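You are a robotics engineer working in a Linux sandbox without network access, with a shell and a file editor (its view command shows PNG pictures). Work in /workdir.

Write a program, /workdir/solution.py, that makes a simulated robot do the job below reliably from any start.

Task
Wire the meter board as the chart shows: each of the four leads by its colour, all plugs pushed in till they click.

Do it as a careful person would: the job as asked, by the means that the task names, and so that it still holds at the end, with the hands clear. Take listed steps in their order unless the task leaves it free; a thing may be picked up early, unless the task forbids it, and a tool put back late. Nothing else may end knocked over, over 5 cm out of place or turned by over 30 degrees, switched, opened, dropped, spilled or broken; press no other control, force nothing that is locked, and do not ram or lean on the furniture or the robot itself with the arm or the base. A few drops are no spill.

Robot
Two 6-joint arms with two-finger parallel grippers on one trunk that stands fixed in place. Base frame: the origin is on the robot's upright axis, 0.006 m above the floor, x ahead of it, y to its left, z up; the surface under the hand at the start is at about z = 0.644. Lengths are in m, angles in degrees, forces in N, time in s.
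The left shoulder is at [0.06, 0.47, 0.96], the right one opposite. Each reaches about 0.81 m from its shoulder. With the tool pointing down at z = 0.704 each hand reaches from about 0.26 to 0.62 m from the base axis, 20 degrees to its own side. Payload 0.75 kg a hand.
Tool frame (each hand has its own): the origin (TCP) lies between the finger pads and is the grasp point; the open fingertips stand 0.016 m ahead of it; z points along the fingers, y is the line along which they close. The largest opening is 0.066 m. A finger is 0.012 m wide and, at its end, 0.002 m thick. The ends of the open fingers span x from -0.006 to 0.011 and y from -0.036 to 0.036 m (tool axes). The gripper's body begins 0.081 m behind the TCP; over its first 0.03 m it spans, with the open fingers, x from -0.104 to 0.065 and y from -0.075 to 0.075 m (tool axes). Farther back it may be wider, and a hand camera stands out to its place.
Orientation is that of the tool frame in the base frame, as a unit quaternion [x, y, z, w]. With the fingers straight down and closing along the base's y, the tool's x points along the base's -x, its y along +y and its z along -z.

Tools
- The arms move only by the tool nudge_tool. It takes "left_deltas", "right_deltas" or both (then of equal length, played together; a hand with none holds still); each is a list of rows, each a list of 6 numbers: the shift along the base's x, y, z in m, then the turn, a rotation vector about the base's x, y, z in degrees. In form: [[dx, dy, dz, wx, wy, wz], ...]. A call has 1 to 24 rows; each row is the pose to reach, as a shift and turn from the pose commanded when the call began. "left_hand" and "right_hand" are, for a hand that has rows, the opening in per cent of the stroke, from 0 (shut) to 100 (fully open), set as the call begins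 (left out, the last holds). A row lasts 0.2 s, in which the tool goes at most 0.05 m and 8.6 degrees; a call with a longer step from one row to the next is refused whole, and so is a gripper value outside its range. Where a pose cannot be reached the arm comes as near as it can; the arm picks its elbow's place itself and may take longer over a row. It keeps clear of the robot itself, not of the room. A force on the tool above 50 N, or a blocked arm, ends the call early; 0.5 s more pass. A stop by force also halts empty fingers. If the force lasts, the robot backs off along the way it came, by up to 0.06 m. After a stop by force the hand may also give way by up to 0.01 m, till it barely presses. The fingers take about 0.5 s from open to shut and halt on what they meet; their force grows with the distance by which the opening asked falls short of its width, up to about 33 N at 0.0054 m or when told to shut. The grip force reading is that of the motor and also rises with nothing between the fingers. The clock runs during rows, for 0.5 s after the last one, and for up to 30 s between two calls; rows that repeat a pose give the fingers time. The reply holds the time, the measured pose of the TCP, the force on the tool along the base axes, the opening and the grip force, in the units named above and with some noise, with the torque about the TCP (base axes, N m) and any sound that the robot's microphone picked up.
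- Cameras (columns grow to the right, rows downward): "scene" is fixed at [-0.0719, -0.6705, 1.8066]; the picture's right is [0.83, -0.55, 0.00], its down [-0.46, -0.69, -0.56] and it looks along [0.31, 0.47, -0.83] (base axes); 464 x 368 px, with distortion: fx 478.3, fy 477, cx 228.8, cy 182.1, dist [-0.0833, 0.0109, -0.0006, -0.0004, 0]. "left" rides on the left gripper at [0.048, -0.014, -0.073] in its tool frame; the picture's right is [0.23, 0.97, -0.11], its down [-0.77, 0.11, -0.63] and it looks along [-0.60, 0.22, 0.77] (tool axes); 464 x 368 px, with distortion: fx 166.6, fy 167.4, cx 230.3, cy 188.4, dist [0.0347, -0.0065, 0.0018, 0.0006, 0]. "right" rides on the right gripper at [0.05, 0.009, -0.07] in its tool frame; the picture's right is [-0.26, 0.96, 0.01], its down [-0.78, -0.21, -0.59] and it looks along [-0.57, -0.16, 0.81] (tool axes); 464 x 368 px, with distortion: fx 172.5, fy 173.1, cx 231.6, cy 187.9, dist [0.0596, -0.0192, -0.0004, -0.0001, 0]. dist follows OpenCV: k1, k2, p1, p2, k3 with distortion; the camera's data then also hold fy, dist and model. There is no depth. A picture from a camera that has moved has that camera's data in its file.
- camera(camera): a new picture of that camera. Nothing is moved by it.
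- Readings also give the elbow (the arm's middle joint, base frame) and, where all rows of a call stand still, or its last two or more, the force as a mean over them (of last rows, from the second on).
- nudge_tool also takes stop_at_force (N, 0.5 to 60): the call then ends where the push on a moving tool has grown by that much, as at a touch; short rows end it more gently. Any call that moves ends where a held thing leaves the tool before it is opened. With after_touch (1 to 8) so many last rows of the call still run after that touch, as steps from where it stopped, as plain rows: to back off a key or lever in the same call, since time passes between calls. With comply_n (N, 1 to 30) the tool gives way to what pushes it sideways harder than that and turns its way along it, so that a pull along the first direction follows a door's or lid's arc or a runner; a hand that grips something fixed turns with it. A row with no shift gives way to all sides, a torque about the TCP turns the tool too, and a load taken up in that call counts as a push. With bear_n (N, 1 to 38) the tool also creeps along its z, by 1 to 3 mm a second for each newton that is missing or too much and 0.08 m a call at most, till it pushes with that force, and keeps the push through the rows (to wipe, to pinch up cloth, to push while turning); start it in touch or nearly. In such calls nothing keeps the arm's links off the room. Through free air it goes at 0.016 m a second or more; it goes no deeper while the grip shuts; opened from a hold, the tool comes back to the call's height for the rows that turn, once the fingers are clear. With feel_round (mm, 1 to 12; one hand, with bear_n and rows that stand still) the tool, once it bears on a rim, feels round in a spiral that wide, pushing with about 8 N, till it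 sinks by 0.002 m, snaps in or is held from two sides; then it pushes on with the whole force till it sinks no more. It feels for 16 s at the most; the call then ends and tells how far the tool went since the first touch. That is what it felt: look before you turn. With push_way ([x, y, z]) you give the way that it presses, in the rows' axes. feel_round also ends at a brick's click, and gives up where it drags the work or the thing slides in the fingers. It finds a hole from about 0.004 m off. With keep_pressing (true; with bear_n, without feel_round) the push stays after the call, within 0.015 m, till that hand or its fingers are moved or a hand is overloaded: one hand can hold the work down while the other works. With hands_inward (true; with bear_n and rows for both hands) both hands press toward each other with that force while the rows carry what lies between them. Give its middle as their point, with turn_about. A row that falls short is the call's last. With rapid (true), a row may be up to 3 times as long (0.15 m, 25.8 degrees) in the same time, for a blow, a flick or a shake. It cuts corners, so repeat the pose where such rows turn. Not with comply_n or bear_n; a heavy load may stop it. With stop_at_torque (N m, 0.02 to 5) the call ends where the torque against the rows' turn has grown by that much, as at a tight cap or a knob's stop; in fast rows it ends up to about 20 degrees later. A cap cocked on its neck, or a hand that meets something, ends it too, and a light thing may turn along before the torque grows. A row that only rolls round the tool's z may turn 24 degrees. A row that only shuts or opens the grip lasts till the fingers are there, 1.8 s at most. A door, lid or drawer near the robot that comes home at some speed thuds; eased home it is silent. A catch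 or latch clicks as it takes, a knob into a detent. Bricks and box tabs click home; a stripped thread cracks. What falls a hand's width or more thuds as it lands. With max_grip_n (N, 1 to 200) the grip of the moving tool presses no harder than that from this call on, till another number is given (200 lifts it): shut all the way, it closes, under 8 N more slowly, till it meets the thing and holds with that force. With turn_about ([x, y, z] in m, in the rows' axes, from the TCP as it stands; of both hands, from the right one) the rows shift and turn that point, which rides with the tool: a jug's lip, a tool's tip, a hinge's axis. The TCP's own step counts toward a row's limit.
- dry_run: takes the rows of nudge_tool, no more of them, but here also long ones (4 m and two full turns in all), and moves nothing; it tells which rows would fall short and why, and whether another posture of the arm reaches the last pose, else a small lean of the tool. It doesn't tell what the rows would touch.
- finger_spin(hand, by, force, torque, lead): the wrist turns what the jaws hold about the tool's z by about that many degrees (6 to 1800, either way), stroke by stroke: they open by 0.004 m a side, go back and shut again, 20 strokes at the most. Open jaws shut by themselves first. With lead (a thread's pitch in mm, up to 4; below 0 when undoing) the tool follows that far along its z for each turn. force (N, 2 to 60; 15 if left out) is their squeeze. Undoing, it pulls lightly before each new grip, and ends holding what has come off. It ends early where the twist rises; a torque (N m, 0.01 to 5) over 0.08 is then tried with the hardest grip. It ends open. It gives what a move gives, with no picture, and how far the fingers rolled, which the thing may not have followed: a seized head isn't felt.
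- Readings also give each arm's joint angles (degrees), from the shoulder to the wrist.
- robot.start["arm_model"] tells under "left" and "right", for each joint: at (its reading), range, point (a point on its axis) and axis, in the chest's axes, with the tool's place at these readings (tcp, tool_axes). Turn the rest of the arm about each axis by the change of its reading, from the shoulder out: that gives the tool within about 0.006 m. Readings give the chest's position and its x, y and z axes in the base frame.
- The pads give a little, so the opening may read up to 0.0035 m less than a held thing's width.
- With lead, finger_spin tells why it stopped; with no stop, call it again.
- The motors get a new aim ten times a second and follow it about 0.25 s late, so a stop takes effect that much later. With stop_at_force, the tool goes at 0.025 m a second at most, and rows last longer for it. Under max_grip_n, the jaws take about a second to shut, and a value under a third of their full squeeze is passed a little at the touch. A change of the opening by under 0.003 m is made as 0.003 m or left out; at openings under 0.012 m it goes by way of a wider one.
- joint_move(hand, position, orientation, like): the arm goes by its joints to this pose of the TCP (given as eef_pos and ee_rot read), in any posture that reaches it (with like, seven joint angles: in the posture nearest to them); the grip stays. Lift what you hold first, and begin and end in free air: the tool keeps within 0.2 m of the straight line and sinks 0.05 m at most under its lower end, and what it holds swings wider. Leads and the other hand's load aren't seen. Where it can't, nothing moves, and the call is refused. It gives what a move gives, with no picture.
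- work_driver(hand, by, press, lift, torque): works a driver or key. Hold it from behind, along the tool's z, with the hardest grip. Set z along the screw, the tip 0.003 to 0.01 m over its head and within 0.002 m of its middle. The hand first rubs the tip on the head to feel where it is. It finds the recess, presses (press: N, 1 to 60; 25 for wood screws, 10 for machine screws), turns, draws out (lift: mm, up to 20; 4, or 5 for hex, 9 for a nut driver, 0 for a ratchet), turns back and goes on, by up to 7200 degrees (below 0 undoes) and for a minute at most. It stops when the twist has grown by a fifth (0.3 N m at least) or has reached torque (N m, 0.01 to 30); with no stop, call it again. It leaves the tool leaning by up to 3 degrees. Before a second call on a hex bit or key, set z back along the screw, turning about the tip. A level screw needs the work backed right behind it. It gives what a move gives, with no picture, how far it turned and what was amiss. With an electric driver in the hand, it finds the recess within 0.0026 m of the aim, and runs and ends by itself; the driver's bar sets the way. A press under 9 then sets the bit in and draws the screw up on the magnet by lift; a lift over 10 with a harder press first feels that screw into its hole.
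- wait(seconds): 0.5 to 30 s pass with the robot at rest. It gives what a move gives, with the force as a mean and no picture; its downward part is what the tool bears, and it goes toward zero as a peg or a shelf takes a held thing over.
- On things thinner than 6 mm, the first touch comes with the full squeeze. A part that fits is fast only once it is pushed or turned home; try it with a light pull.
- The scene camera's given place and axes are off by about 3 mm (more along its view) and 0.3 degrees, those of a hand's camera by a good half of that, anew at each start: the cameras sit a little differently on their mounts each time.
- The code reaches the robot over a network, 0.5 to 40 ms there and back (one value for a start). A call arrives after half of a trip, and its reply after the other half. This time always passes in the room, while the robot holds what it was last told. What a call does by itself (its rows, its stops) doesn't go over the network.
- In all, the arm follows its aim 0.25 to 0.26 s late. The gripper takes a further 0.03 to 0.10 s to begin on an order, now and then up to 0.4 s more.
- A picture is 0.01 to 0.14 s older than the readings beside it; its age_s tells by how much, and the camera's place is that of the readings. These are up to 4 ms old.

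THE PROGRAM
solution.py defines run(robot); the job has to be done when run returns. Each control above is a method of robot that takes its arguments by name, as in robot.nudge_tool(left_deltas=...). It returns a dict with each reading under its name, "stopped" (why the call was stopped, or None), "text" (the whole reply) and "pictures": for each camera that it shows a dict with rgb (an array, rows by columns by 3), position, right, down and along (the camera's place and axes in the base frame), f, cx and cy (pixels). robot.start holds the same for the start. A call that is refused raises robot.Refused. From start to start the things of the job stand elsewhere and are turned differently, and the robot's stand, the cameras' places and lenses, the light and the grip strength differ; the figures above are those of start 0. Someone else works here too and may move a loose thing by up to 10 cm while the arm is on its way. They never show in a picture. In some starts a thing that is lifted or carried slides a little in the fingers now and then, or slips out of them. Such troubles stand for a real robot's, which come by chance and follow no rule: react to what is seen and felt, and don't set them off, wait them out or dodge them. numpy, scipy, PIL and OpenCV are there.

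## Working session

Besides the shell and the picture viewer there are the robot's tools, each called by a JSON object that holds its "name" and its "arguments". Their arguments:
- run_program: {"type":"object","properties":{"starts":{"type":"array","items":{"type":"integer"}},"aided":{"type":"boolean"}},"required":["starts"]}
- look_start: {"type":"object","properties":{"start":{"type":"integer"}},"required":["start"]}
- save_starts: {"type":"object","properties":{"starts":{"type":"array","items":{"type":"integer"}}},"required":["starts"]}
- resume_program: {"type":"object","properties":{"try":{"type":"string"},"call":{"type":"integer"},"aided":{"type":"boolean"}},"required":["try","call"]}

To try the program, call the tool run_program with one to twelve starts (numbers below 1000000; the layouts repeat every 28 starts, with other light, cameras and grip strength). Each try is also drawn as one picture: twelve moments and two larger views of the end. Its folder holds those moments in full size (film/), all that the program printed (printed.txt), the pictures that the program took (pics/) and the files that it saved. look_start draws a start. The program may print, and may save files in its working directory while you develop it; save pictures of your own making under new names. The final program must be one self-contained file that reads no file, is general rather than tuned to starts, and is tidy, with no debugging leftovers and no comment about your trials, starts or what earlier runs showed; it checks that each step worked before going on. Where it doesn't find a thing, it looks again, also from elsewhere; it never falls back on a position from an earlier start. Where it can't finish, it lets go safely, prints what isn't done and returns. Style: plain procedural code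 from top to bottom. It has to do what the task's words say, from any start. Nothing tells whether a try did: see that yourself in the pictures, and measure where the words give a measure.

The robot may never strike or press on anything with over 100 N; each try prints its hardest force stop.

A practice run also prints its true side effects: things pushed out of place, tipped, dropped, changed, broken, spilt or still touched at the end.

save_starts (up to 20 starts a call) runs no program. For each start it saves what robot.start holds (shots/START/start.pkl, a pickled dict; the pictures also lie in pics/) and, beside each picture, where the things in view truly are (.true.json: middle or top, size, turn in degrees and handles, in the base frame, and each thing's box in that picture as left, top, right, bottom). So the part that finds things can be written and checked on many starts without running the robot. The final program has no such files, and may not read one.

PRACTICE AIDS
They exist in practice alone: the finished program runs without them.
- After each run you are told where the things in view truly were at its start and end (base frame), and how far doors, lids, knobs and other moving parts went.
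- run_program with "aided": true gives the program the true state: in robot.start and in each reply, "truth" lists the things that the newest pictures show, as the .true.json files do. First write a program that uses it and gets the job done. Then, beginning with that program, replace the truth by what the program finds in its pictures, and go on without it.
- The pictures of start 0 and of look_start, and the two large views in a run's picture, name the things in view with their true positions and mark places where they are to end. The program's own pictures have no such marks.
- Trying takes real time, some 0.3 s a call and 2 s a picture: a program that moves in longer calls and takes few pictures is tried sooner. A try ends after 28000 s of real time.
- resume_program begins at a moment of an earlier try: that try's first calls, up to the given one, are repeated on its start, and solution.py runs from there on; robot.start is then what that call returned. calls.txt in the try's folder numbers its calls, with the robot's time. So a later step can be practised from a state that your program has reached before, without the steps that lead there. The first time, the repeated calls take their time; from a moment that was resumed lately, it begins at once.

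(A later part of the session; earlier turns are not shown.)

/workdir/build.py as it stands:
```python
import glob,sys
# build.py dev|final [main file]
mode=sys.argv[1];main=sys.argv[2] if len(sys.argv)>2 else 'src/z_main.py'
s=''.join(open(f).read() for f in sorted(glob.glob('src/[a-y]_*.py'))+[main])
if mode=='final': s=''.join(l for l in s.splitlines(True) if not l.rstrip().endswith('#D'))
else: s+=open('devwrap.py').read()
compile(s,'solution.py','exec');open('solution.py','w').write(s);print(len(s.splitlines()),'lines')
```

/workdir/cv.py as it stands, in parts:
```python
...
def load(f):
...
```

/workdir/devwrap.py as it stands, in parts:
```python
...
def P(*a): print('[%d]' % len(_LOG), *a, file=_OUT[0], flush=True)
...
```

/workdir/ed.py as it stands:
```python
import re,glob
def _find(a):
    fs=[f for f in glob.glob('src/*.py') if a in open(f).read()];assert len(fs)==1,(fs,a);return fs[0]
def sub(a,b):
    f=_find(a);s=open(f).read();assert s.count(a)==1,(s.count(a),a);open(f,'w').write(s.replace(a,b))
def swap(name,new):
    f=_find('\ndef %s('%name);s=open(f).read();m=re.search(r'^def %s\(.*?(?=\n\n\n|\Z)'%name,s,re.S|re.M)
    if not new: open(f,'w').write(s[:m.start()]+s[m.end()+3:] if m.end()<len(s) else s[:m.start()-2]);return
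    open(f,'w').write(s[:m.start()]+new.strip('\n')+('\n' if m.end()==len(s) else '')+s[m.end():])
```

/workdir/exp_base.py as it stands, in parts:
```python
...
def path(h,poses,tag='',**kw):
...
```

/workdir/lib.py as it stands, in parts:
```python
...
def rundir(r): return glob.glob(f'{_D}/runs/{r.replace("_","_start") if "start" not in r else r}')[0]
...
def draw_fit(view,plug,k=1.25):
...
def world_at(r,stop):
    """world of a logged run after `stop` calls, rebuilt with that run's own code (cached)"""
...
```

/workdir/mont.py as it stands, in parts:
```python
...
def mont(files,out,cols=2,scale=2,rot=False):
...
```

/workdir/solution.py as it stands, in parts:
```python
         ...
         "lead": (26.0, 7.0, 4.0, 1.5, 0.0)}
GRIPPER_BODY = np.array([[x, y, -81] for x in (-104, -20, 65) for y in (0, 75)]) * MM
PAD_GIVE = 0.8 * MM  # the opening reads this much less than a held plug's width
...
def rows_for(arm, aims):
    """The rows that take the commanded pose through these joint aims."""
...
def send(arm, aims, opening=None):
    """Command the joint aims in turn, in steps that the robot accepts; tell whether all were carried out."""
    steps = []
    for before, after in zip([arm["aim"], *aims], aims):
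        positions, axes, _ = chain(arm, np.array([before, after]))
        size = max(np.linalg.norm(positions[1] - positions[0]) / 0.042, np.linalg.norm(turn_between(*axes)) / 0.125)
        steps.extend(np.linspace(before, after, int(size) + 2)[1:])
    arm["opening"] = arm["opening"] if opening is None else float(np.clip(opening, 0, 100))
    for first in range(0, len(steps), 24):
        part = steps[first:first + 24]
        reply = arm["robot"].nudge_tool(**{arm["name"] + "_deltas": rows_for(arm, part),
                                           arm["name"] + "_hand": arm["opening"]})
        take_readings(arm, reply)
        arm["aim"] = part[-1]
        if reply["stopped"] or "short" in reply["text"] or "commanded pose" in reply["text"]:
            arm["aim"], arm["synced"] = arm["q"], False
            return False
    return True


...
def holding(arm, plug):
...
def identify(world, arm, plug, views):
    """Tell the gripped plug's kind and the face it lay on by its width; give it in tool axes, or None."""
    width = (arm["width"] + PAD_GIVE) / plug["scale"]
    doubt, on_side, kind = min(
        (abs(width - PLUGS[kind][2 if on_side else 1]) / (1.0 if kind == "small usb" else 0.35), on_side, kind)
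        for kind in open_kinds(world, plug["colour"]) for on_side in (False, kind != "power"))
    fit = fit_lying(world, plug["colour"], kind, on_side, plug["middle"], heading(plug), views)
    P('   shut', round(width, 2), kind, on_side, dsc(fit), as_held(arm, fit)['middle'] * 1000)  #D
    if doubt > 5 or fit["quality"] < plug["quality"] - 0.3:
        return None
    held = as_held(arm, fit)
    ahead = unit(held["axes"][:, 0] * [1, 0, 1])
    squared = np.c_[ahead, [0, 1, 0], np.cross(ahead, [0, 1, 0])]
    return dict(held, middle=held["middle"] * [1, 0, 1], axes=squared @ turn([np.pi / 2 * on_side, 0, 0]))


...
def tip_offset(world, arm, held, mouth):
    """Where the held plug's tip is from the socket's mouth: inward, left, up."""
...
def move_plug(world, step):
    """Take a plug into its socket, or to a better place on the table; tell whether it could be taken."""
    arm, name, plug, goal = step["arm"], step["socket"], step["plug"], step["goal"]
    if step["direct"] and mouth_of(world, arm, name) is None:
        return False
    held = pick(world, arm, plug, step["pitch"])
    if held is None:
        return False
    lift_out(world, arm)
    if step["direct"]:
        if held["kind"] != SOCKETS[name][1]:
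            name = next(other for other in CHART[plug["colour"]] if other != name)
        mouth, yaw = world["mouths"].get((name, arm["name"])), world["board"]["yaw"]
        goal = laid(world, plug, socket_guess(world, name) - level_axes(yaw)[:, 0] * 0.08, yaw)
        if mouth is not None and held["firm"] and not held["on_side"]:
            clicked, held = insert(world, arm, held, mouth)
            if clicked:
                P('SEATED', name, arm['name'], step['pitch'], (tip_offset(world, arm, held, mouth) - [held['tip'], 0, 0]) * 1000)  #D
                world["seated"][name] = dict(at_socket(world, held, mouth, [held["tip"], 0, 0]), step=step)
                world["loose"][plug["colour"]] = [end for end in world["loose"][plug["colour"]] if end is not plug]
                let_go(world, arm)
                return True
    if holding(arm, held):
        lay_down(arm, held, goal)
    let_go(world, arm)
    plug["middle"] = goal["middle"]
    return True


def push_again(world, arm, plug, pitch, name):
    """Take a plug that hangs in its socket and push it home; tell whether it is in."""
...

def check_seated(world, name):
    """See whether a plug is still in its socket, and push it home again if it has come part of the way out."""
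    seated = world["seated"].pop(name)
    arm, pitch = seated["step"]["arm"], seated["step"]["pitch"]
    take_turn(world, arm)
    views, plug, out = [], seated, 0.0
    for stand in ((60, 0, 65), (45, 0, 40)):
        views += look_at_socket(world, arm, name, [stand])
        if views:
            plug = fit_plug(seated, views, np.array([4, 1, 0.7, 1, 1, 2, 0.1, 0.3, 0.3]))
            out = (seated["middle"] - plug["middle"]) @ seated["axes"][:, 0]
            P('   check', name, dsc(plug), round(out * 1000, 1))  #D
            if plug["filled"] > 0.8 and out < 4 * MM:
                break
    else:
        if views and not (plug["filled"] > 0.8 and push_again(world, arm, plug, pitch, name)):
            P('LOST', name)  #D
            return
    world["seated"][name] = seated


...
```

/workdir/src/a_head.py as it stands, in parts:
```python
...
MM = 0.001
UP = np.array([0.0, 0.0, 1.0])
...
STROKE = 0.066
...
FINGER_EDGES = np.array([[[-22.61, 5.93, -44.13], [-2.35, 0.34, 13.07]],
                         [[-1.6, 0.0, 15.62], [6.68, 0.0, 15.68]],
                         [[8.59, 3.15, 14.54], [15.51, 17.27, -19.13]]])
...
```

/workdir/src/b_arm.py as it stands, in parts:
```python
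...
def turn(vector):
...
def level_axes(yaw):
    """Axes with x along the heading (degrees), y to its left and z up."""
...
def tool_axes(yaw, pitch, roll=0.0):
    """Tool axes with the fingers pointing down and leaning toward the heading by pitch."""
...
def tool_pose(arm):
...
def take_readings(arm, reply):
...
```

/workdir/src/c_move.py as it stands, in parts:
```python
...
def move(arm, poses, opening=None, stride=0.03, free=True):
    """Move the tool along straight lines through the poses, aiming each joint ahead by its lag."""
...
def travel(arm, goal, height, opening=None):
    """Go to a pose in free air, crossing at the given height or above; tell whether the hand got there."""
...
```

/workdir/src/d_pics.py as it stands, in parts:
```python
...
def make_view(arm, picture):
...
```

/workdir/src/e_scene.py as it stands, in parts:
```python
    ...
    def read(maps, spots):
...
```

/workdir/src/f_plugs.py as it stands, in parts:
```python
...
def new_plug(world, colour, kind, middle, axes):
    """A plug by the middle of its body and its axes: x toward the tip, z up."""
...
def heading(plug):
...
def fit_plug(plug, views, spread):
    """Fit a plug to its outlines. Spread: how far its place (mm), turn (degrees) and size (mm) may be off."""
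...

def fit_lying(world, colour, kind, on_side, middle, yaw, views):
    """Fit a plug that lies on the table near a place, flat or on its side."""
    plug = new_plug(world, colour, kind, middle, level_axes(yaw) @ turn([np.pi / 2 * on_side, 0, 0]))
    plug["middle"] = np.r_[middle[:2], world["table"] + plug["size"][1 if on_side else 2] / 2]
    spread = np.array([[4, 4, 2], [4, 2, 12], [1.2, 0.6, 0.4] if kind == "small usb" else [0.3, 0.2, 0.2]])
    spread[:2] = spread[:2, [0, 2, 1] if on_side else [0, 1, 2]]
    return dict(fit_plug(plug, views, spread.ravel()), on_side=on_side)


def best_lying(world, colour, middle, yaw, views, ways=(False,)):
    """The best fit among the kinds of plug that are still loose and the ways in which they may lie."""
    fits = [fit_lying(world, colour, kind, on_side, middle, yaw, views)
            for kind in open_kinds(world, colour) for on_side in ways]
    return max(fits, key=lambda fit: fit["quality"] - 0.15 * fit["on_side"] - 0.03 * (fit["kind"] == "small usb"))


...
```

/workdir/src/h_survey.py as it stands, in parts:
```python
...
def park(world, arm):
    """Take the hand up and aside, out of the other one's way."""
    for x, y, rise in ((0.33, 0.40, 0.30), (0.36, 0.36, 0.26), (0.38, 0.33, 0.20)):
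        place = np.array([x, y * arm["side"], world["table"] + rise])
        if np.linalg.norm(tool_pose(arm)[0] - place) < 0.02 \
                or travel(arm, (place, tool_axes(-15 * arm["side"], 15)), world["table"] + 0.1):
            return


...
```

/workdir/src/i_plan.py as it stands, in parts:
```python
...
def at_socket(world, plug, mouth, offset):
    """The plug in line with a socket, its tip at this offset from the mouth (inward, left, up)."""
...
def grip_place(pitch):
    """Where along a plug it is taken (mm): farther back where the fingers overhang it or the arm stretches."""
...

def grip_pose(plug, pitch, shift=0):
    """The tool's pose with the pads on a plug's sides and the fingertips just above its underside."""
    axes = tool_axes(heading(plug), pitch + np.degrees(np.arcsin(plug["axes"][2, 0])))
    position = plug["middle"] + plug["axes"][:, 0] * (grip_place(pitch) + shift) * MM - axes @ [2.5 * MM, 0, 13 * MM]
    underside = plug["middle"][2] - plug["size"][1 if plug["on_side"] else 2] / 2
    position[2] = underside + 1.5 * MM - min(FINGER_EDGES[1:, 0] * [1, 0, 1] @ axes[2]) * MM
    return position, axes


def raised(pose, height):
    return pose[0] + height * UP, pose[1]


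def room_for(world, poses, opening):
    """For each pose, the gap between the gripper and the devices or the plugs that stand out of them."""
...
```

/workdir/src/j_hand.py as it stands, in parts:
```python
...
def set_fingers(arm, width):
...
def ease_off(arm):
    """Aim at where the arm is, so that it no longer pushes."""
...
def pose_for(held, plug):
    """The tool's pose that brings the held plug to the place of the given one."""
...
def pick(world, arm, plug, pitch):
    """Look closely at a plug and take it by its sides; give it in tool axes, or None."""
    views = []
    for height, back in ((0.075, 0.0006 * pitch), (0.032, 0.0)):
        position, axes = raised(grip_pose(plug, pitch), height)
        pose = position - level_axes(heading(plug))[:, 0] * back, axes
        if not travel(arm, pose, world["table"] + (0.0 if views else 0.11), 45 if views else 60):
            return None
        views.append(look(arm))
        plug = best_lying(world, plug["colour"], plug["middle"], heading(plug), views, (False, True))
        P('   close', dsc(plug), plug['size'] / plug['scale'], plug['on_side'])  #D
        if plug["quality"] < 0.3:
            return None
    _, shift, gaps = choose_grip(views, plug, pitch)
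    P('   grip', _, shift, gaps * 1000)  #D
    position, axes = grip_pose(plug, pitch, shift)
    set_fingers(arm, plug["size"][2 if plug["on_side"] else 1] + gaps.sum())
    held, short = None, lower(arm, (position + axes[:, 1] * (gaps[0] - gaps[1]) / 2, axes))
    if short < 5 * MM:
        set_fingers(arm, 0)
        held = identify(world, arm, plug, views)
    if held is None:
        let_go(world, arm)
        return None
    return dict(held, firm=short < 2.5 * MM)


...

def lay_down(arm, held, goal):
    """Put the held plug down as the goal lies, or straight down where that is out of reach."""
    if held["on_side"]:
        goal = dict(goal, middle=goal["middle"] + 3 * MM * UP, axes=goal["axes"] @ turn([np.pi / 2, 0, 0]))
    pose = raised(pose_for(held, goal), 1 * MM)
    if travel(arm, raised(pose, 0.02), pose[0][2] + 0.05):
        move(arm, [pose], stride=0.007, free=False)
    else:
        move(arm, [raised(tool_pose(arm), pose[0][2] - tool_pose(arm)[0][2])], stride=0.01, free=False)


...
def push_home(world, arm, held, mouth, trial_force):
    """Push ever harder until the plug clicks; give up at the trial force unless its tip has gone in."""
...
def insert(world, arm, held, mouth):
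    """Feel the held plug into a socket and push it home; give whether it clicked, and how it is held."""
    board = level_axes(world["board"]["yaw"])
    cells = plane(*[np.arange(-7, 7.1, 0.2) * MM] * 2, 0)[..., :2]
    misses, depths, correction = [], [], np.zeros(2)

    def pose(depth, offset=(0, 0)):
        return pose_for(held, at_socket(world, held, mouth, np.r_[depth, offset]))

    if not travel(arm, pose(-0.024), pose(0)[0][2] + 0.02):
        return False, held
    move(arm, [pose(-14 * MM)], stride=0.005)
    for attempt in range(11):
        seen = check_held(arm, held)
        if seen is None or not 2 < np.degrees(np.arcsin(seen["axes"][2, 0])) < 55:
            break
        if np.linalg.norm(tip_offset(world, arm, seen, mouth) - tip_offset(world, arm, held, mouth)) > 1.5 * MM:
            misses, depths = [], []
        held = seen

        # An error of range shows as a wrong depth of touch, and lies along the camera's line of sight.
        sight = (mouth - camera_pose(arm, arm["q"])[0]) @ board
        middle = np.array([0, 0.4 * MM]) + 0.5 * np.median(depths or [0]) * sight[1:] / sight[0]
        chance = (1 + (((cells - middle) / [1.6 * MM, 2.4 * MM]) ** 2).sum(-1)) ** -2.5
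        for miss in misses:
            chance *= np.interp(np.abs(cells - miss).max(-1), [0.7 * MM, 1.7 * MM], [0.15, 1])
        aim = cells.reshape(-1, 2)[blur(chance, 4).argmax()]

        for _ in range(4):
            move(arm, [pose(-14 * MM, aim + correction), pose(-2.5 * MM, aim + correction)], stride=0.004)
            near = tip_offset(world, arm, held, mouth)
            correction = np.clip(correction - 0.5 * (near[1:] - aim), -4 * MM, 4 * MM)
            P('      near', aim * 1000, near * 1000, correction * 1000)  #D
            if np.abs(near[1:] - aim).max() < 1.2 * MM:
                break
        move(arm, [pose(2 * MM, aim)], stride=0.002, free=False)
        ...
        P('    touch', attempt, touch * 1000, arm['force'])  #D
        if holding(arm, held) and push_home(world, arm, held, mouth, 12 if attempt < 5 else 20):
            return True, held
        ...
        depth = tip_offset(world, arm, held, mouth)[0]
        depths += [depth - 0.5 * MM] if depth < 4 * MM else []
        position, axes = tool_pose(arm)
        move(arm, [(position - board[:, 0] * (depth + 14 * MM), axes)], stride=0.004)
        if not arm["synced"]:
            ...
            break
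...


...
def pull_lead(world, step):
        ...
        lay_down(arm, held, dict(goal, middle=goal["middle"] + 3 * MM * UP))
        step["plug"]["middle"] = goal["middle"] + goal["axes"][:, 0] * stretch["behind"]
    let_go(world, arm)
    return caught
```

View /workdir/v/a.png

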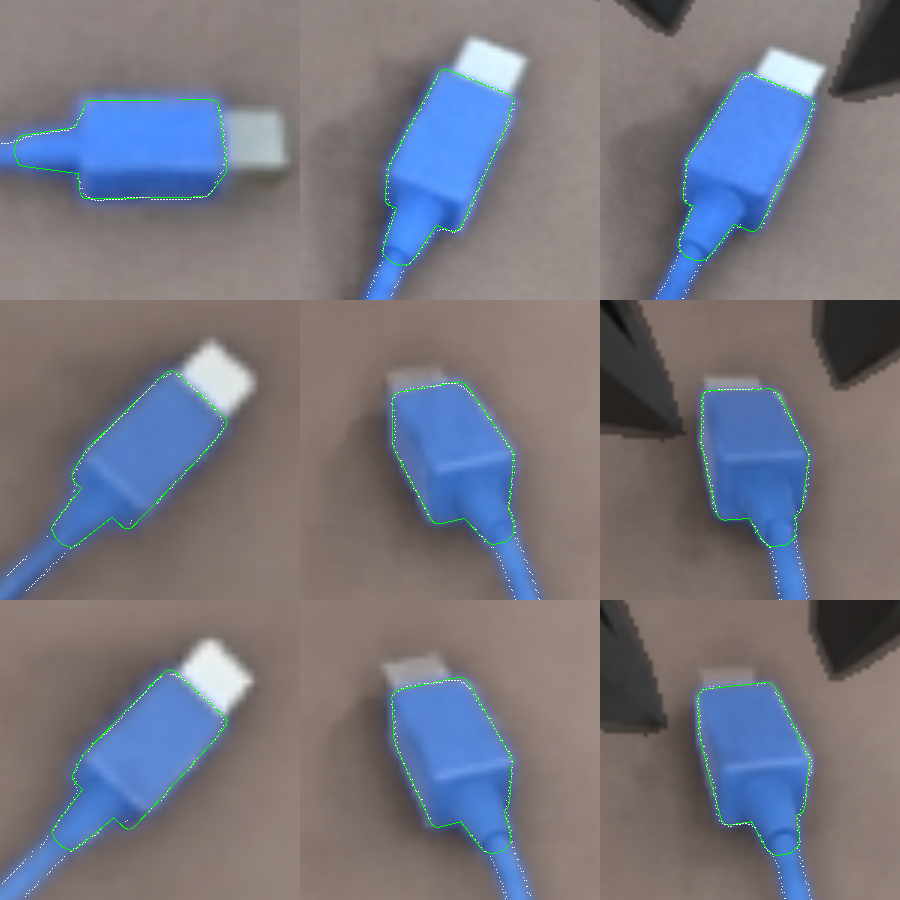

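```bash
cd /workdir && python3 sm.py 012 | cut -c1-260; cat > mk.py <<'E'
# mk.py RUN... : calibrated worlds (cached) -> v/L_*.pkl
from lib import *
import re
for r in sys.argv[1:]:
    L=open(rundir(r)+'/out.txt').read()
    m=re.search(r'\[(\d+)\] SURVEY',L)
    if not m or not os.path.exists(rundir(r)+'/log.pkl'): continue
    W=world_at(r,int(m[1]));os.remove(f'v/W_{r}_{m[1]}.pkl')
    for a in W['arms']: a.pop('rays',0)
    pickle.dump({k:W[k] for k in('arms','table','board','mouths')},open(rundir(r)+'/world.pkl','wb'));print(r,flush=True)
E
export OMP_NUM_THREADS=1 OPENBLAS_NUM_THREADS=1
(python3 mk.py $(ls runs | grep 013_) > /tmp/mk1 2>&1 &) ; python3 mk.py $(ls runs | grep 012_) 2>&1 | tr '\n' ' '; cat /tmp/mk1 | tr '\n' ' '; rm v/W_*; df -h /workdir | tail -1
```

```text
1: pR17@110vg..+ pR22@142vg...+ rR22@180vg.+ rR27@210vvg.+ bL17@240vg.+ bR47@269vg.+ yL22@300vg.+ yL22@328vg...+ t407
2: yL22@108vg.+ yL22@134vg.+ bR27@164vg.+ bL17@194vvg.+ pR22@225vg.+ pR17@252vg.+ rR42@279vg.+ rR17@307vg.+ t368
7: yL12@108vg..+ yL12@144vg..+ bL37@180vg.+ bL22@211vvg.+ pR17@242vg.+ pR17@270vvg.+ rR22@299vg.+ rR32@327vg.+ t384
10: bL22@105vg.+ bL37@133vg.+ yL22@176vg.+ yL22@204vg.+ pR22@237vg.+ pR22@264vg..+ rR22@300vg.+ rR42@330 rR47@337 rR37@344 CRASH t408
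14: rR37@110vg.+ rR22@137vg.+ pR22@171vg.+ pR22@198vvg.+ bL22@228vg.+ bL47@256vg.+ yL22@287vg.+ yL22@314vg.+ t356
15: yL27@108vg.+ yL17@136vg.+ pR22@166vg..+ pR12@199vg..+ rR22@233vg.+ CRASH t278
16: yL17@108vg.+ yL17@134vg.+ bL27@161vg.+ bL22@189vg..+ pR22@225vg.+ pR17@254vg..+ rR22@286vg.+ rR27@312vg.+ t369
17: yL27@108vg.+ yL17@136vg..+ bL17@172vg.+ bL27@200v[stopped in row 1 (left]g.+ pR12@233vvvg.+ pR12@263vg....+ rR22@313vg.+ rR12@341vg.+ t388
18: yL7@108vg.+ yL7@139vg.+ pR27@176vg.+ pR12@204vg.+ rR27@234vg..+ rR27@276vvg.+ bL22@306vg.+ bR17@336vg.+ t414
19: pR27@110vg.+ pR22@136vvg.+ rL42@168vg.+ rR22@196vg.+ bL32@227vg..+ bL22@263vg.+ yL22@290vg.+ yL17@317vg.+ t371
012_start1 012_start10 012_start14 012_start15 012_start16 012_start17 012_start18 012_start19 012_start2 012_start7 013_start10 013_start15 013_start20 013_start21 013_start22 013_start23 013_start24 013_start25 013_start26 /dev/vda        252G  4.2G   77G   6% /
```

```bash
cd /workdir && cat >> lib.py <<'E'
import re
def load_run(r):
    d=rundir(r);W=pickle.load(open(d+'/world.pkl','rb'));W['seated']={};W['log']=pickle.load(open(d+'/log.pkl','rb'))[1];W['out']=open(d+'/out.txt').read().splitlines();return W
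def view_at(W,i):
    """view of the last camera call at or before call number i"""
    i=min(i,len(W['log']))-1
    while W['log'][i][0]!='camera': i-=1
    n=W['log'][i][1]['camera'];arm=[a for a in W['arms'] if a['name']==n][0];j=i
    while isinstance(W['log'][j][2],str) or n+'_eef_pos' not in W['log'][j][2]: j-=1
    take_readings(arm,W['log'][j][2]);p=W['log'][i][2]['pictures'][n]
    v=make_view(arm,dict(p,rgb=cv2.imdecode(p['rgb'],1)));v['truth']=W['log'][i][2].get('truth',[]);return v
KIND={'net':'network','pow':'power','usb':'usb','sma':'small usb'}
def events(W,word):
    col=None
    for l in W['out']:
        m=re.match(r'\[(\d+)\] PLAN (\w+).*(left|right) (-?\d+)',l)
        if m: col,pitch,at=m[2],int(m[4]),int(m[1])
        m=re.match(r'\[(\d+)\] +'+word+r' (\w+) \[(.*?)\] y(\S+) t(\S+) r(\S+) f(\S+) q(\S+)',l)
        if m: yield dict(i=int(m[1]),at=at,colour=col,pitch=pitch,kind=KIND[m[2]],middle=np.array(m[3].split(),float)/1000,yaw=float(m[4]),tilt=float(m[5]),roll=float(m[6]),f=float(m[7]),q=float(m[8]))
def true_plug(v,e):
    T=[t for t in v['truth'] if 'plug' in t['name'] and e['colour'] in t['name']]
    return min(T,key=lambda t:np.linalg.norm(t['centre']-e['middle'])) if T else None
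def all_runs(*ns): return [os.path.basename(os.path.dirname(f)) for n in ns for f in sorted(glob.glob(f'{_D}/runs/{n}_start*/world.pkl'))]
E
cat > t12.py <<'E'
from lib import *
D=[]
for r in all_runs('012','013'):
    W=load_run(r);E=list(events(W,'close'))
    for a in sorted({e['at'] for e in E}):
        es=[e for e in E if e['at']==a];vs=[view_at(W,e['i']) for e in es];e=es[-1];t=true_plug(vs[-1],e)
        f=fit_lying(W,e['colour'],e['kind'],False,e['middle'],e['yaw'],vs)
        g=fit_plug(f,vs,np.array([4,4,4,15,12,12,.1,.1,.1]))
        D.append((f['quality'],g['quality'],np.degrees(np.arcsin(g['axes'][2,0])),np.degrees(np.arctan2(*g['axes'][2,1:])),t['tilt']-90))
        if f['quality']<0.55 or g['quality']>f['quality']+0.07: print(r,e['i'],e['colour'],e['kind'],e['pitch'],len(vs),np.array(D[-1]),flush=True)
D=np.array(D);print(len(D),np.percentile(D,[2,10,50,90,98],axis=0))
E
OMP_NUM_THREADS=1 python3 t12.py
```

```text
012_start15 172 purple small usb 22 2 [0.5  0.49 0.56 8.61 0.  ]
013_start15 412 blue network 22 2 [  0.51   0.65 -15.88  12.96 -17.  ]
013_start15 428 blue network 27 2 [  0.44   0.5  -15.93  11.97 -17.  ]
013_start15 447 blue network 17 2 [  0.67   0.81 -15.29   8.76 -17.  ]
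013_start15 526 blue network 32 2 [  0.68   0.76 -14.13   7.77 -17.  ]
013_start15 588 blue network 27 2 [  0.68   0.8  -12.73   9.85 -17.  ]
013_start15 729 blue network 37 2 [  0.54   0.72 -14.68   9.   -17.  ]
013_start15 791 blue network 32 2 [  0.53   0.61 -13.     9.52 -17.  ]
013_start15 850 blue network 17 2 [  0.71   0.82 -14.28   5.   -17.  ]
013_start15 927 blue network 27 2 [  0.71   0.81 -12.64   8.37 -17.  ]
013_start15 989 blue network 22 2 [  0.75   0.83 -12.08   6.75 -17.  ]
013_start15 1052 blue network 37 2 [  0.54   0.79 -16.24   7.5  -17.  ]
013_start15 1115 blue network 42 2 [  0.56   0.85 -15.89   7.94 -17.  ]
013_start23 126 yellow network 17 2 [ 0.42  0.48 -5.86  5.49  0.  ]
171 [[  0.52   0.6  -15.64  -4.72 -17.  ]
 [  0.68   0.74  -5.47  -2.25  -1.  ]
 [  0.88   0.88   0.22   0.96   0.  ]
 [  0.93   0.93   3.23   5.     0.  ]
 [  0.95   0.95   6.18   9.31   0.  ]]
```

```bash
cd /workdir && awk -F'[][]' '$2>=329' runs/012_start10/out.txt | cut -c1-250 | head -12; cat > t13.py <<'E'
from lib import *
D=[];ims=[]
for r in all_runs('012','013'):
    W=load_run(r)
    for e in events(W,'held'):
        D.append((e['q'],e['f']))
        if (e['q']<0.45 or e['f']<0.9) and not (r=='013_start15'):
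            v=view_at(W,e['i']);p=new_plug(W,e['colour'],e['kind'],e['middle'],level_axes(e['yaw'])@turn([0,-np.radians(e['tilt']),0]));print(r,e['i'],e['colour'],e['pitch'],e['f'],e['q'],e['tilt'],true_plug(v,e)['tilt']-90);ims.append(draw_fit(v,p,1))
print(len(D),np.percentile(D,[2,10,50],axis=0));mont(ims[:18],'v/a.png',6,1)
E
OMP_NUM_THREADS=1 python3 t13.py
```

```text
[329]    found red ['pow [422.5 -66.6 854.4] y25 t-0 r1 f0.99 q0.71']
[330] PLAN red pow [422.5 -66.6 854.4] y25 t-0 r1 f0.99 q0.71 right 42 MODEM POWER 0.06
[330] socket MODEM POWER [-18.5   -9.35 -12.6 ] 1 1 [0.52]
[330] socket MODEM POWER [-18.5   -9.35 -12.6 ] 1 1 [0.52]
[333] socket MODEM POWER [18.4   0.18 -5.95] 1 1 [0.97 0.  ]
[336]    found red ['pow [422.  -67.4 853.9] y24 t-0 r-2 f0.99 q0.69']
[337] PLAN red pow [422.  -67.4 853.9] y24 t-0 r-2 f0.99 q0.69 right 47 MODEM POWER 0.9
[337] socket MODEM POWER [18.4   0.18 -5.95] 1 1 [0.97 0.  ]
[337] socket MODEM POWER [18.4   0.18 -5.95] 1 1 [0.97 0.  ]
[340] socket MODEM POWER [-11.2    0.8    6.45] 2 2 [0.97 0.97 0.  ]
[343]    found red ['pow [422.3 -67.1 853.9] y24 t-0 r-2 f0.99 q0.74']
[344] PLAN red pow [422.3 -67.1 853.9] y24 t-0 r-2 f0.99 q0.74 right 37 MODEM POWER 1.7
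012_start1 283 blue 47 0.96 0.4 -1.0 0
012_start14 124 red 37 0.81 0.12 -0.0 0
012_start14 270 blue 47 0.92 0.38 -0.0 0
012_start19 182 red 42 0.89 0.17 -0.0 0
012_start2 293 red 42 0.94 0.33 -1.0 -1
013_start10 343 red 42 0.94 0.27 -1.0 0
013_start27 285 red 37 0.94 0.38 -0.0 1
232 [[0.23 0.89]
 [0.4  0.96]
 [0.74 0.99]]
```

View /workdir/v/a.png

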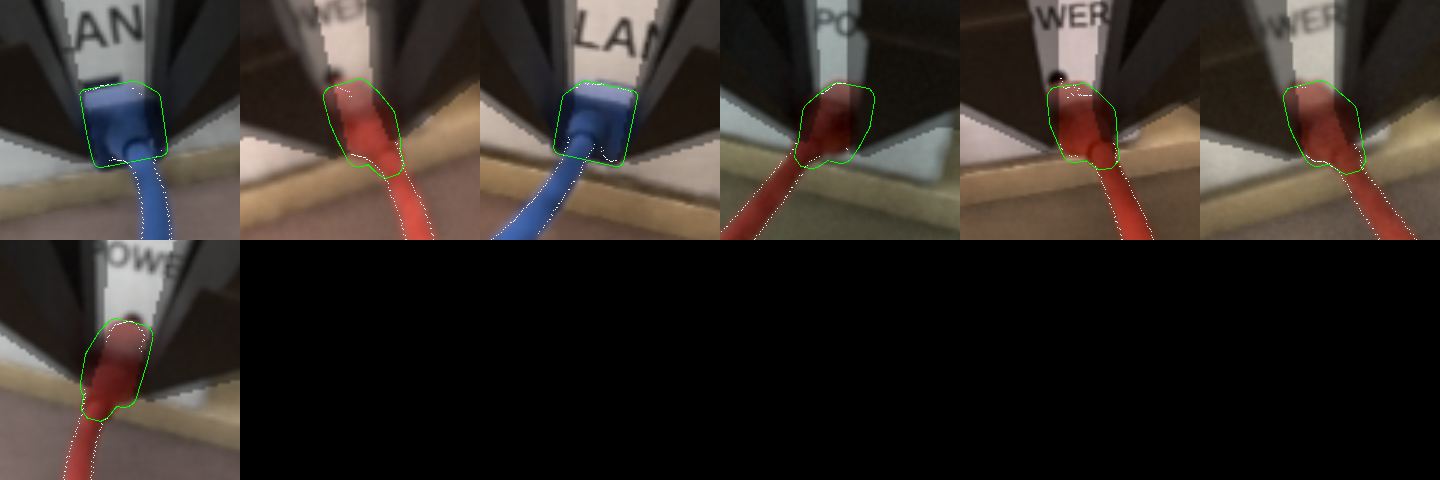

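```bash
cd /workdir && grep socket runs/013_start10/out.txt | cut -c1-120; cat > e1.py <<'E'
from ed import *
swap('fit_lying','''
def fit_lying(world, colour, kind, on_side, middle, yaw, views):
    """Fit a plug that lies on the table near a place: flat, on its side, or propped up askew by its lead."""
    plug = new_plug(world, colour, kind, middle, level_axes(yaw) @ turn([np.pi / 2 * on_side, 0, 0]))
    plug["middle"] = np.r_[middle[:2], world["table"] + plug["size"][1 if on_side else 2] / 2]
    spread = np.array([[4, 4, 2], [4, 2, 12], [1.2, 0.6, 0.4] if kind == "small usb" else [0.3, 0.2, 0.2]])
    spread[:2] = spread[:2, [0, 2, 1] if on_side else [0, 1, 2]]
    flat = fit_plug(dict(plug, on_side=on_side), views, spread.ravel())
    if 0.2 < flat["quality"] < 0.8:
        askew = fit_plug(flat, views, np.array([4, 4, 4, 15, 12, 12, 0.1, 0.1, 0.1]))
        leaning = askew["axes"][2] @ plug["axes"][2] < np.cos(np.radians(10))
        if leaning and askew["quality"] > max(flat["quality"] + 0.05, 0.48):
            return askew
    return flat
''')
swap('grip_pose','''
def grip_pose(plug, pitch, shift=0):
    """The tool's pose with the pads on a plug's sides and the fingertips just above its underside."""
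    roll = np.degrees(np.arctan2(*plug["axes"][2, 1:])) - 90 * plug["on_side"]
    roll = np.interp(roll, [-25, -6, -4, 4, 6, 25], [-25, -6, 0, 0, 6, 25])
    axes = tool_axes(heading(plug), pitch + np.degrees(np.arcsin(plug["axes"][2, 0])))
    axes = turn(plug["axes"][:, 0] * np.radians(roll)) @ axes
    position = plug["middle"] + plug["axes"][:, 0] * (grip_place(pitch) + shift) * MM - axes @ [2.5 * MM, 0, 13 * MM]
    underside = plug["middle"][2] - plug["size"][1 if plug["on_side"] else 2] / 2
    clearance = (1.5 + 0.1 * abs(roll)) * MM
    position[2] = underside + clearance - min(FINGER_EDGES[1:, 0] * [1, 0, 1] @ axes[2]) * MM
    return position, axes
''')
swap('let_go','''
def let_go(world, arm, wide=False):
    """Ease off, open the fingers and lift them clear; wide, so that a plug that springs round cannot wedge itself."""
    ease_off(arm)
    narrow = max(arm["width"], 10 * MM) + 15 * MM
    widths = [width for width in np.linspace(narrow, STROKE, 5) if wide and room_for(world, [tool_pose(arm)], width) > 0]
    set_fingers(arm, max(widths, default=narrow))
    position, axes = tool_pose(arm)
    back = level_axes(world["board"]["yaw"])[:, 0] * -12 * MM
    move(arm, [(position + 0.025 * UP + 0.3 * back, axes), (position + 0.06 * UP + back, axes)], stride=0.012)
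''')
sub('''        lay_down(arm, held, goal)
    let_go(world, arm)
    plug["middle"]''','''        lay_down(arm, held, goal)
    let_go(world, arm, wide=True)
    plug["middle"]''')
sub('''stretch["behind"]
    let_go(world, arm)''','''stretch["behind"]
    let_go(world, arm, wide=caught)''')
sub('''                or travel(arm, (place, tool_axes(-15 * arm["side"], 15)), world["table"] + 0.1):''','''                or travel(arm, (place, tool_axes(-15 * arm["side"], 15)), world["table"] + 0.1, 100):''')
sub('''    def pose(depth, offset=(0, 0)):
        return pose_for(held, at_socket(world, held, mouth, np.r_[depth, offset]))
''','''    def pose(depth, offset=(0, 0)):
        return pose_for(held, at_socket(world, held, mouth, np.r_[face + depth, offset]))
''')
sub('''    misses, depths, correction = [], [], np.zeros(2)
''','''    misses, depths, correction, face = [], [], np.zeros(2), -0.5 * MM
''')
sub('''        middle = np.array([0, 0.4 * MM]) + 0.5 * np.median(depths or [0]) * sight[1:] / sight[0]
''','''        middle = np.array([0, 0.4 * MM]) + 0.5 * np.median(depths or [0]) * sight[1:] / sight[0]
        face = min(np.median(depths or [face]), 0)
''')
sub('''push_home(world, arm, held, mouth, 12 if attempt < 5 else 20):''','''push_home(world, arm, held, mouth + face * board[:, 0], 12 if attempt < 5 else 20):''')
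sub('''if depth < 4 * MM else []''','''if depth < face + 4 * MM else []''')
sub('''(depth + 14 * MM), axes)''','''(depth - face + 14 * MM), axes)''')
E
python3 e1.py
```

```text
[104] socket SMART METER DATA [-3.55 -1.2   0.7 ] 3 3 [0.99 0.   0.97 0.97]
[104] socket ENERGY HUB DATA [-2.4  -0.32 -1.7 ] 4 4 [ 0.97  0.   -0.    0.95  0.95  0.96]
[104] socket ENERGY HUB LAN [-3.15 -0.15 -0.45] 2 2 [0.96 0.   0.97 0.   0.  ]
[104] socket MODEM LAN [1.55 2.   0.65] 2 2 [0.99 0.99]
[104] socket MODEM POWER [ 3.1   2.15 -0.35] 2 2 [0.98 0.97 0.  ]
[104] socket POWER UNIT 12 V [1.3  3.38 2.  ] 2 3 [ 0.64 -0.    0.58  0.49 -0.    0.  ]
[104] socket POWER UNIT USB [2.   3.85 2.  ] 4 5 [ 0.66  0.   -0.    0.65  0.5   0.67]
[104] socket BOILER LINK USB [-0.85  4.58 -2.3 ] 2 2 [0.96 0.94 0.  ]
[144] socket MODEM LAN [2.4  0.33 0.5 ] 4 4 [0.99 0.97 0.97 0.99]
```

```bash
cd /workdir && cat > e1.py <<'E'
from ed import *
sub('''        reply = arm["robot"].nudge_tool(**{arm["name"] + "_deltas": rows_for(arm, part),
                                           arm["name"] + "_hand": arm["opening"]})
''','''        try:
            reply = arm["robot"].nudge_tool(**{arm["name"] + "_deltas": rows_for(arm, part),
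                                               arm["name"] + "_hand": arm["opening"]})
        except arm["robot"].Refused:
            return False
''')
sub('''(1.0 if kind == "small usb" else 0.35), on_side, kind)''','''WIDTH_SPREAD[kind], on_side, kind)''')
sub('''GRIPPER_BODY =''','''WIDTH_SPREAD = {"network": 0.35, "power": 0.6, "usb": 0.35, "small usb": 1.0}  # mm, as the fingers measure it
GRIPPER_BODY =''')
sub('''            if clicked:
                P('SEATED', name,''','''            if clicked or not holding(arm, held):
                P('SEATED' if clicked else 'SLIPPED', name,''')
sub('''[held["tip"], 0, 0]), step=step)
                world["loose"][plug["colour"]] = [end for end in world["loose"][plug["colour"]] if end is not plug]
                let_go(world, arm)
''','''[held["tip"], 0, 0]), step=step)
                world["loose"][plug["colour"]] = [end for end in world["loose"][plug["colour"]] if end is not plug]
                let_go(world, arm)
                if not clicked:
                    check_seated(world, name, clicked=False)
''')
sub('def check_seated(world, name):','def check_seated(world, name, clicked=True):')
sub('''if plug["filled"] > 0.8 and out < 4 * MM:''','''if clicked and plug["filled"] > 0.8 and out < 4 * MM:''')
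sub('''        if views and not (plug["filled"] > 0.8 and push_again(world, arm, plug, pitch, name)):''','''        if not (plug["filled"] > 0.8 and push_again(world, arm, plug, pitch, name) if views else clicked):''')
E
python3 e1.py
cat >> devwrap.py <<'E'
_survey = survey_sockets
def survey_sockets(w):
    ok = _survey(w)
    pickle.dump(dict({k: w[k] for k in ('table', 'board', 'mouths')}, arms=[{k: v for k, v in a.items() if k not in ('robot', 'rays')} for a in w['arms']]), open('world.pkl', 'wb'))
    return ok
E
cat > fault.py <<'E'
_N = [0]; _insert = insert; _press = press; _lift = lift_out
def _drop(arm):
    P('FAULT'); ease_off(arm); set_fingers(arm, 0.04); p, a = tool_pose(arm); move(arm, [(p + 0.025 * UP, a)]); set_fingers(arm, 0)
def lift_out(world, arm):
    _N[0] += 1; _lift(world, arm)
    if _N[0] in (4,): _drop(arm)
def insert(world, arm, held, mouth):
    global press, check_held
    ch = check_held
    def p(arm, pose, way, force):
        if _N[0] in (2, 9) and tip_offset(world, arm, held, mouth)[0] > 0.45 * held['tip']:
            _drop(arm); return False
        return _press(arm, pose, way, force)
    def c(arm, held):
        if _N[0] in (6, 10): _drop(arm)
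        return ch(arm, held)
    press, check_held = p, c
    try: return _insert(world, arm, held, mouth)
    finally: press, check_held = _press, ch
E
python3 build.py dev && cat fault.py >> solution.py
```

```text
1585 lines
```

{"name": "run_program", "arguments": {"starts": [0,4,5,8,9,13], "aided": true}}

```text
start 0: the program ran to its end; ended at 524 s after 534 calls; force stops 0; side effects: none; picture: runs/014_start0/film.png
truly, at the start (base frame, m): yellow patch lead middle [0.288, 0.21, 0.647]; yellow network plug middle [0.357, 0.258, 0.651], turned -87.0 degrees; yellow network plug middle [0.402, 0.228, 0.651], turned -67.0 degrees; blue patch lead middle [0.309, 0.04, 0.647]; blue network plug middle [0.385, 0.108, 0.651], turned -67.0 degrees; blue network plug middle [0.405, 0.06, 0.651], turned -83.0 degrees; red patch lead middle [0.29, -0.009, 0.649]; red power plug middle [0.395, -0.033, 0.65], turned -150.0 degrees; red power plug middle [0.342, -0.083, 0.65], turned -106.0 degrees; purple patch lead middle [0.29, -0.354, 0.647]; purple usb plug middle [0.341, -0.238, 0.649], turned -32.0 degrees; purple small usb plug middle [0.386, -0.359, 0.65], turned -47.0 degrees; wiring chart middle [0.703, -0.194, 0.766], turned -94.0 degrees
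truly, at the end (base frame, m): yellow patch lead middle [0.373, 0.162, 0.662]; yellow network plug middle [0.472, 0.204, 0.679], turned -92.0 degrees; yellow network plug middle [0.468, 0.116, 0.68], turned -91.0 degrees; blue patch lead middle [0.375, -0.018, 0.664]; blue network plug middle [0.467, 0.07, 0.681], turned -91.0 degrees; blue network plug middle [0.462, -0.096, 0.68], turned -93.0 degrees; red patch lead middle [0.364, -0.209, 0.662]; red power plug middle [0.459, -0.142, 0.679], turned -92.0 degrees; red power plug middle [0.455, -0.263, 0.679], turned -92.0 degrees; purple patch lead middle [0.359, -0.345, 0.663]; purple usb plug middle [0.453, -0.305, 0.679], turned -91.0 degrees; purple small usb plug middle [0.452, -0.397, 0.681], turned -92.0 degrees
All four leads are plugged in.

start 4: the program ran to its end; ended at 518 s after 514 calls; force stops 0; side effects: none; picture: runs/014_start4/film.png
truly, at the start (base frame, m): yellow patch lead middle [0.351, 0.341, 0.653]; yellow network plug middle [0.457, 0.388, 0.657], turned -82.0 degrees; yellow network plug middle [0.441, 0.298, 0.657], turned -90.0 degrees; blue patch lead middle [0.317, 0.111, 0.653]; blue network plug middle [0.39, 0.077, 0.657], turned -154.0 degrees; blue network plug middle [0.4, 0.037, 0.657], turned -116.0 degrees; red patch lead middle [0.38, -0.095, 0.653]; red power plug middle [0.412, 0.006, 0.657], turned -41.0 degrees; red power plug middle [0.446, -0.032, 0.657], turned -12.0 degrees; purple patch lead middle [0.336, -0.247, 0.653]; purple usb plug middle [0.45, -0.211, 0.656], turned -78.0 degrees; purple small usb plug middle [0.407, -0.286, 0.656], turned -77.0 degrees
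truly, at the end (base frame, m): yellow patch lead middle [0.374, 0.207, 0.669]; yellow network plug middle [0.469, 0.255, 0.685], turned -87.0 degrees; yellow network plug middle [0.472, 0.167, 0.687], turned -88.0 degrees; blue patch lead middle [0.385, 0.037, 0.668]; blue network plug middle [0.473, 0.121, 0.687], turned -88.0 degrees; blue network plug middle [0.479, -0.045, 0.685], turned -89.0 degrees; red patch lead middle [0.387, -0.156, 0.668]; red power plug middle [0.479, -0.092, 0.685], turned -88.0 degrees; red power plug middle [0.482, -0.212, 0.686], turned -88.0 degrees; purple patch lead middle [0.393, -0.3, 0.67]; purple usb plug middle [0.484, -0.254, 0.686], turned -87.0 degrees; purple small usb plug middle [0.49, -0.346, 0.689], turned -88.0 degrees
All four leads are plugged in.

start 5: the program ran to its end; ended at 516 s after 507 calls; force stops 0; side effects: none; picture: runs/014_start5/film.png
truly, at the start (base frame, m): yellow patch lead middle [0.325, 0.291, 0.75]; yellow network plug middle [0.459, 0.281, 0.754], turned -103.0 degrees; yellow network plug middle [0.373, 0.228, 0.754], turned -121.0 degrees; blue patch lead middle [0.275, 0.1, 0.753]; blue network plug middle [0.376, 0.129, 0.754], turned -102.0 degrees; blue network plug middle [0.365, 0.089, 0.755], turned -47.0 degrees; red patch lead middle [0.298, 0.018, 0.751]; red power plug middle [0.402, 0.034, 0.754], turned -104.0 degrees; red power plug middle [0.386, -0.054, 0.754], turned -111.0 degrees; purple patch lead middle [0.363, -0.219, 0.75]; purple usb plug middle [0.452, -0.292, 0.753], turned -126.0 degrees; purple small usb plug middle [0.369, -0.316, 0.753], turned -149.0 degrees
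truly, at the end (base frame, m): yellow patch lead middle [0.396, 0.242, 0.766]; yellow network plug middle [0.489, 0.306, 0.788], turned -84.0 degrees; yellow network plug middle [0.494, 0.217, 0.786], turned -87.0 degrees; blue patch lead middle [0.411, 0.08, 0.765]; blue network plug middle [0.498, 0.169, 0.786], turned -86.0 degrees; blue network plug middle [0.508, -0.003, 0.788], turned -87.0 degrees; red patch lead middle [0.418, -0.118, 0.768]; red power plug middle [0.51, -0.05, 0.787], turned -87.0 degrees; red power plug middle [0.518, -0.174, 0.788], turned -87.0 degrees; purple patch lead middle [0.425, -0.262, 0.767]; purple usb plug middle [0.52, -0.218, 0.787], turned -85.0 degrees; purple small usb plug middle [0.523, -0.313, 0.785], turned -87.0 degrees
All four leads are plugged in.

start 8: the program ran to its end; ended at 520 s after 526 calls; force stops 0; side effects: none; picture: runs/014_start8/film.png
truly, at the start (base frame, m): yellow patch lead middle [0.352, 0.442, 0.849]; yellow network plug middle [0.454, 0.424, 0.853], turned -136.0 degrees; yellow network plug middle [0.44, 0.338, 0.853], turned -115.0 degrees; blue patch lead middle [0.332, 0.161, 0.849]; blue network plug middle [0.466, 0.147, 0.853], turned -115.0 degrees; blue network plug middle [0.41, 0.122, 0.853], turned -82.0 degrees; red patch lead middle [0.388, 0.006, 0.849]; red power plug middle [0.482, -0.061, 0.853], turned -143.0 degrees; red power plug middle [0.462, -0.074, 0.853], turned -119.0 degrees; purple patch lead middle [0.306, -0.225, 0.848]; purple usb plug middle [0.379, -0.129, 0.852], turned -42.0 degrees; purple small usb plug middle [0.402, -0.178, 0.851], turned -39.0 degrees
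truly, at the end (base frame, m): yellow patch lead middle [0.43, 0.363, 0.868]; yellow network plug middle [0.542, 0.408, 0.892], turned -90.0 degrees; yellow network plug middle [0.542, 0.306, 0.889], turned -90.0 degrees; blue patch lead middle [0.438, 0.152, 0.868]; blue network plug middle [0.542, 0.252, 0.889], turned -89.0 degrees; blue network plug middle [0.543, 0.059, 0.892], turned -90.0 degrees; red patch lead middle [0.432, -0.064, 0.869]; red power plug middle [0.541, 0.005, 0.893], turned -90.0 degrees; red power plug middle [0.54, -0.135, 0.891], turned -90.0 degrees; purple patch lead middle [0.431, -0.233, 0.868]; purple usb plug middle [0.541, -0.183, 0.892], turned -90.0 degrees; purple small usb plug middle [0.538, -0.291, 0.888], turned -90.0 degrees; food tin middle [0.569, -0.488, 0.911], turned 71.0 degrees; preserving jar middle [0.714, -0.443, 0.921], turned -148.0 degrees
All four leads are plugged in.

start 9: the program ran to its end; ended at 506 s after 536 calls; force stops 0; side effects: none; picture: runs/014_start9/film.png
truly, at the start (base frame, m): yellow patch lead middle [0.325, 0.211, 0.745]; yellow network plug middle [0.42, 0.19, 0.749], turned -124.0 degrees; yellow network plug middle [0.413, 0.157, 0.749], turned -98.0 degrees; blue patch lead middle [0.314, 0.037, 0.745]; blue network plug middle [0.398, 0.122, 0.749], turned -74.0 degrees; blue network plug middle [0.418, 0.001, 0.749], turned -57.0 degrees; red patch lead middle [0.273, -0.093, 0.745]; red power plug middle [0.368, -0.081, 0.749], turned -112.0 degrees; red power plug middle [0.367, -0.105, 0.749], turned -68.0 degrees; purple patch lead middle [0.337, -0.344, 0.745]; purple usb plug middle [0.329, -0.245, 0.748], turned -31.0 degrees; purple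 small usb plug middle [0.435, -0.273, 0.748], turned -38.0 degrees
truly, at the end (base frame, m): yellow patch lead middle [0.396, 0.214, 0.762]; yellow network plug middle [0.497, 0.254, 0.783], turned -92.0 degrees; yellow network plug middle [0.493, 0.164, 0.781], turned -93.0 degrees; blue patch lead middle [0.395, 0.04, 0.763]; blue network plug middle [0.489, 0.117, 0.781], turned -91.0 degrees; blue network plug middle [0.484, -0.052, 0.783], turned -93.0 degrees; red patch lead middle [0.382, -0.155, 0.763]; red power plug middle [0.48, -0.099, 0.783], turned -92.0 degrees; red power plug middle [0.474, -0.221, 0.783], turned -94.0 degrees; purple patch lead middle [0.376, -0.308, 0.764]; purple usb plug middle [0.472, -0.264, 0.783], turned -93.0 degrees; purple small usb plug middle [0.47, -0.358, 0.783], turned -92.0 degrees; food tin middle [0.659, -0.439, 0.799], turned -176.0 degrees
All four leads are plugged in.

start 13: the program ran to its end; ended at 611 s after 623 calls; force stops 0; side effects: none; picture: runs/014_start13/film.png
truly, at the start (base frame, m): yellow patch lead middle [0.316, 0.343, 0.662]; yellow network plug middle [0.426, 0.318, 0.666], turned -128.0 degrees; yellow network plug middle [0.348, 0.229, 0.666], turned -146.0 degrees; blue patch lead middle [0.248, 0.006, 0.664]; blue network plug middle [0.292, 0.106, 0.666], turned -60.0 degrees; blue network plug middle [0.375, 0.005, 0.666], turned -64.0 degrees; red patch lead middle [0.33, 0.002, 0.662]; red power plug middle [0.435, 0.025, 0.666], turned -101.0 degrees; red power plug middle [0.419, -0.059, 0.666], turned -101.0 degrees; purple patch lead middle [0.184, -0.127, 0.661]; purple usb plug middle [0.28, -0.112, 0.665], turned -107.0 degrees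; purple small usb plug middle [0.283, -0.162, 0.665], turned -86.0 degrees
truly, at the end (base frame, m): yellow patch lead middle [0.379, 0.276, 0.678]; yellow network plug middle [0.481, 0.315, 0.695], turned -93.0 degrees; yellow network plug middle [0.476, 0.225, 0.697], turned -93.0 degrees; blue patch lead middle [0.364, 0.114, 0.672]; blue network plug middle [0.473, 0.177, 0.697], turned -91.0 degrees; blue network plug middle [0.44, 0.007, 0.666], turned -112.0 degrees; red patch lead middle [0.361, -0.096, 0.678]; red power plug middle [0.46, -0.04, 0.695], turned -93.0 degrees; red power plug middle [0.455, -0.162, 0.696], turned -93.0 degrees; purple patch lead middle [0.352, -0.249, 0.679]; purple usb plug middle [0.452, -0.205, 0.696], turned -92.0 degrees; purple small usb plug middle [0.445, -0.299, 0.697], turned -92.0 degrees
Not plugged in: blue lead to MODEM LAN
```

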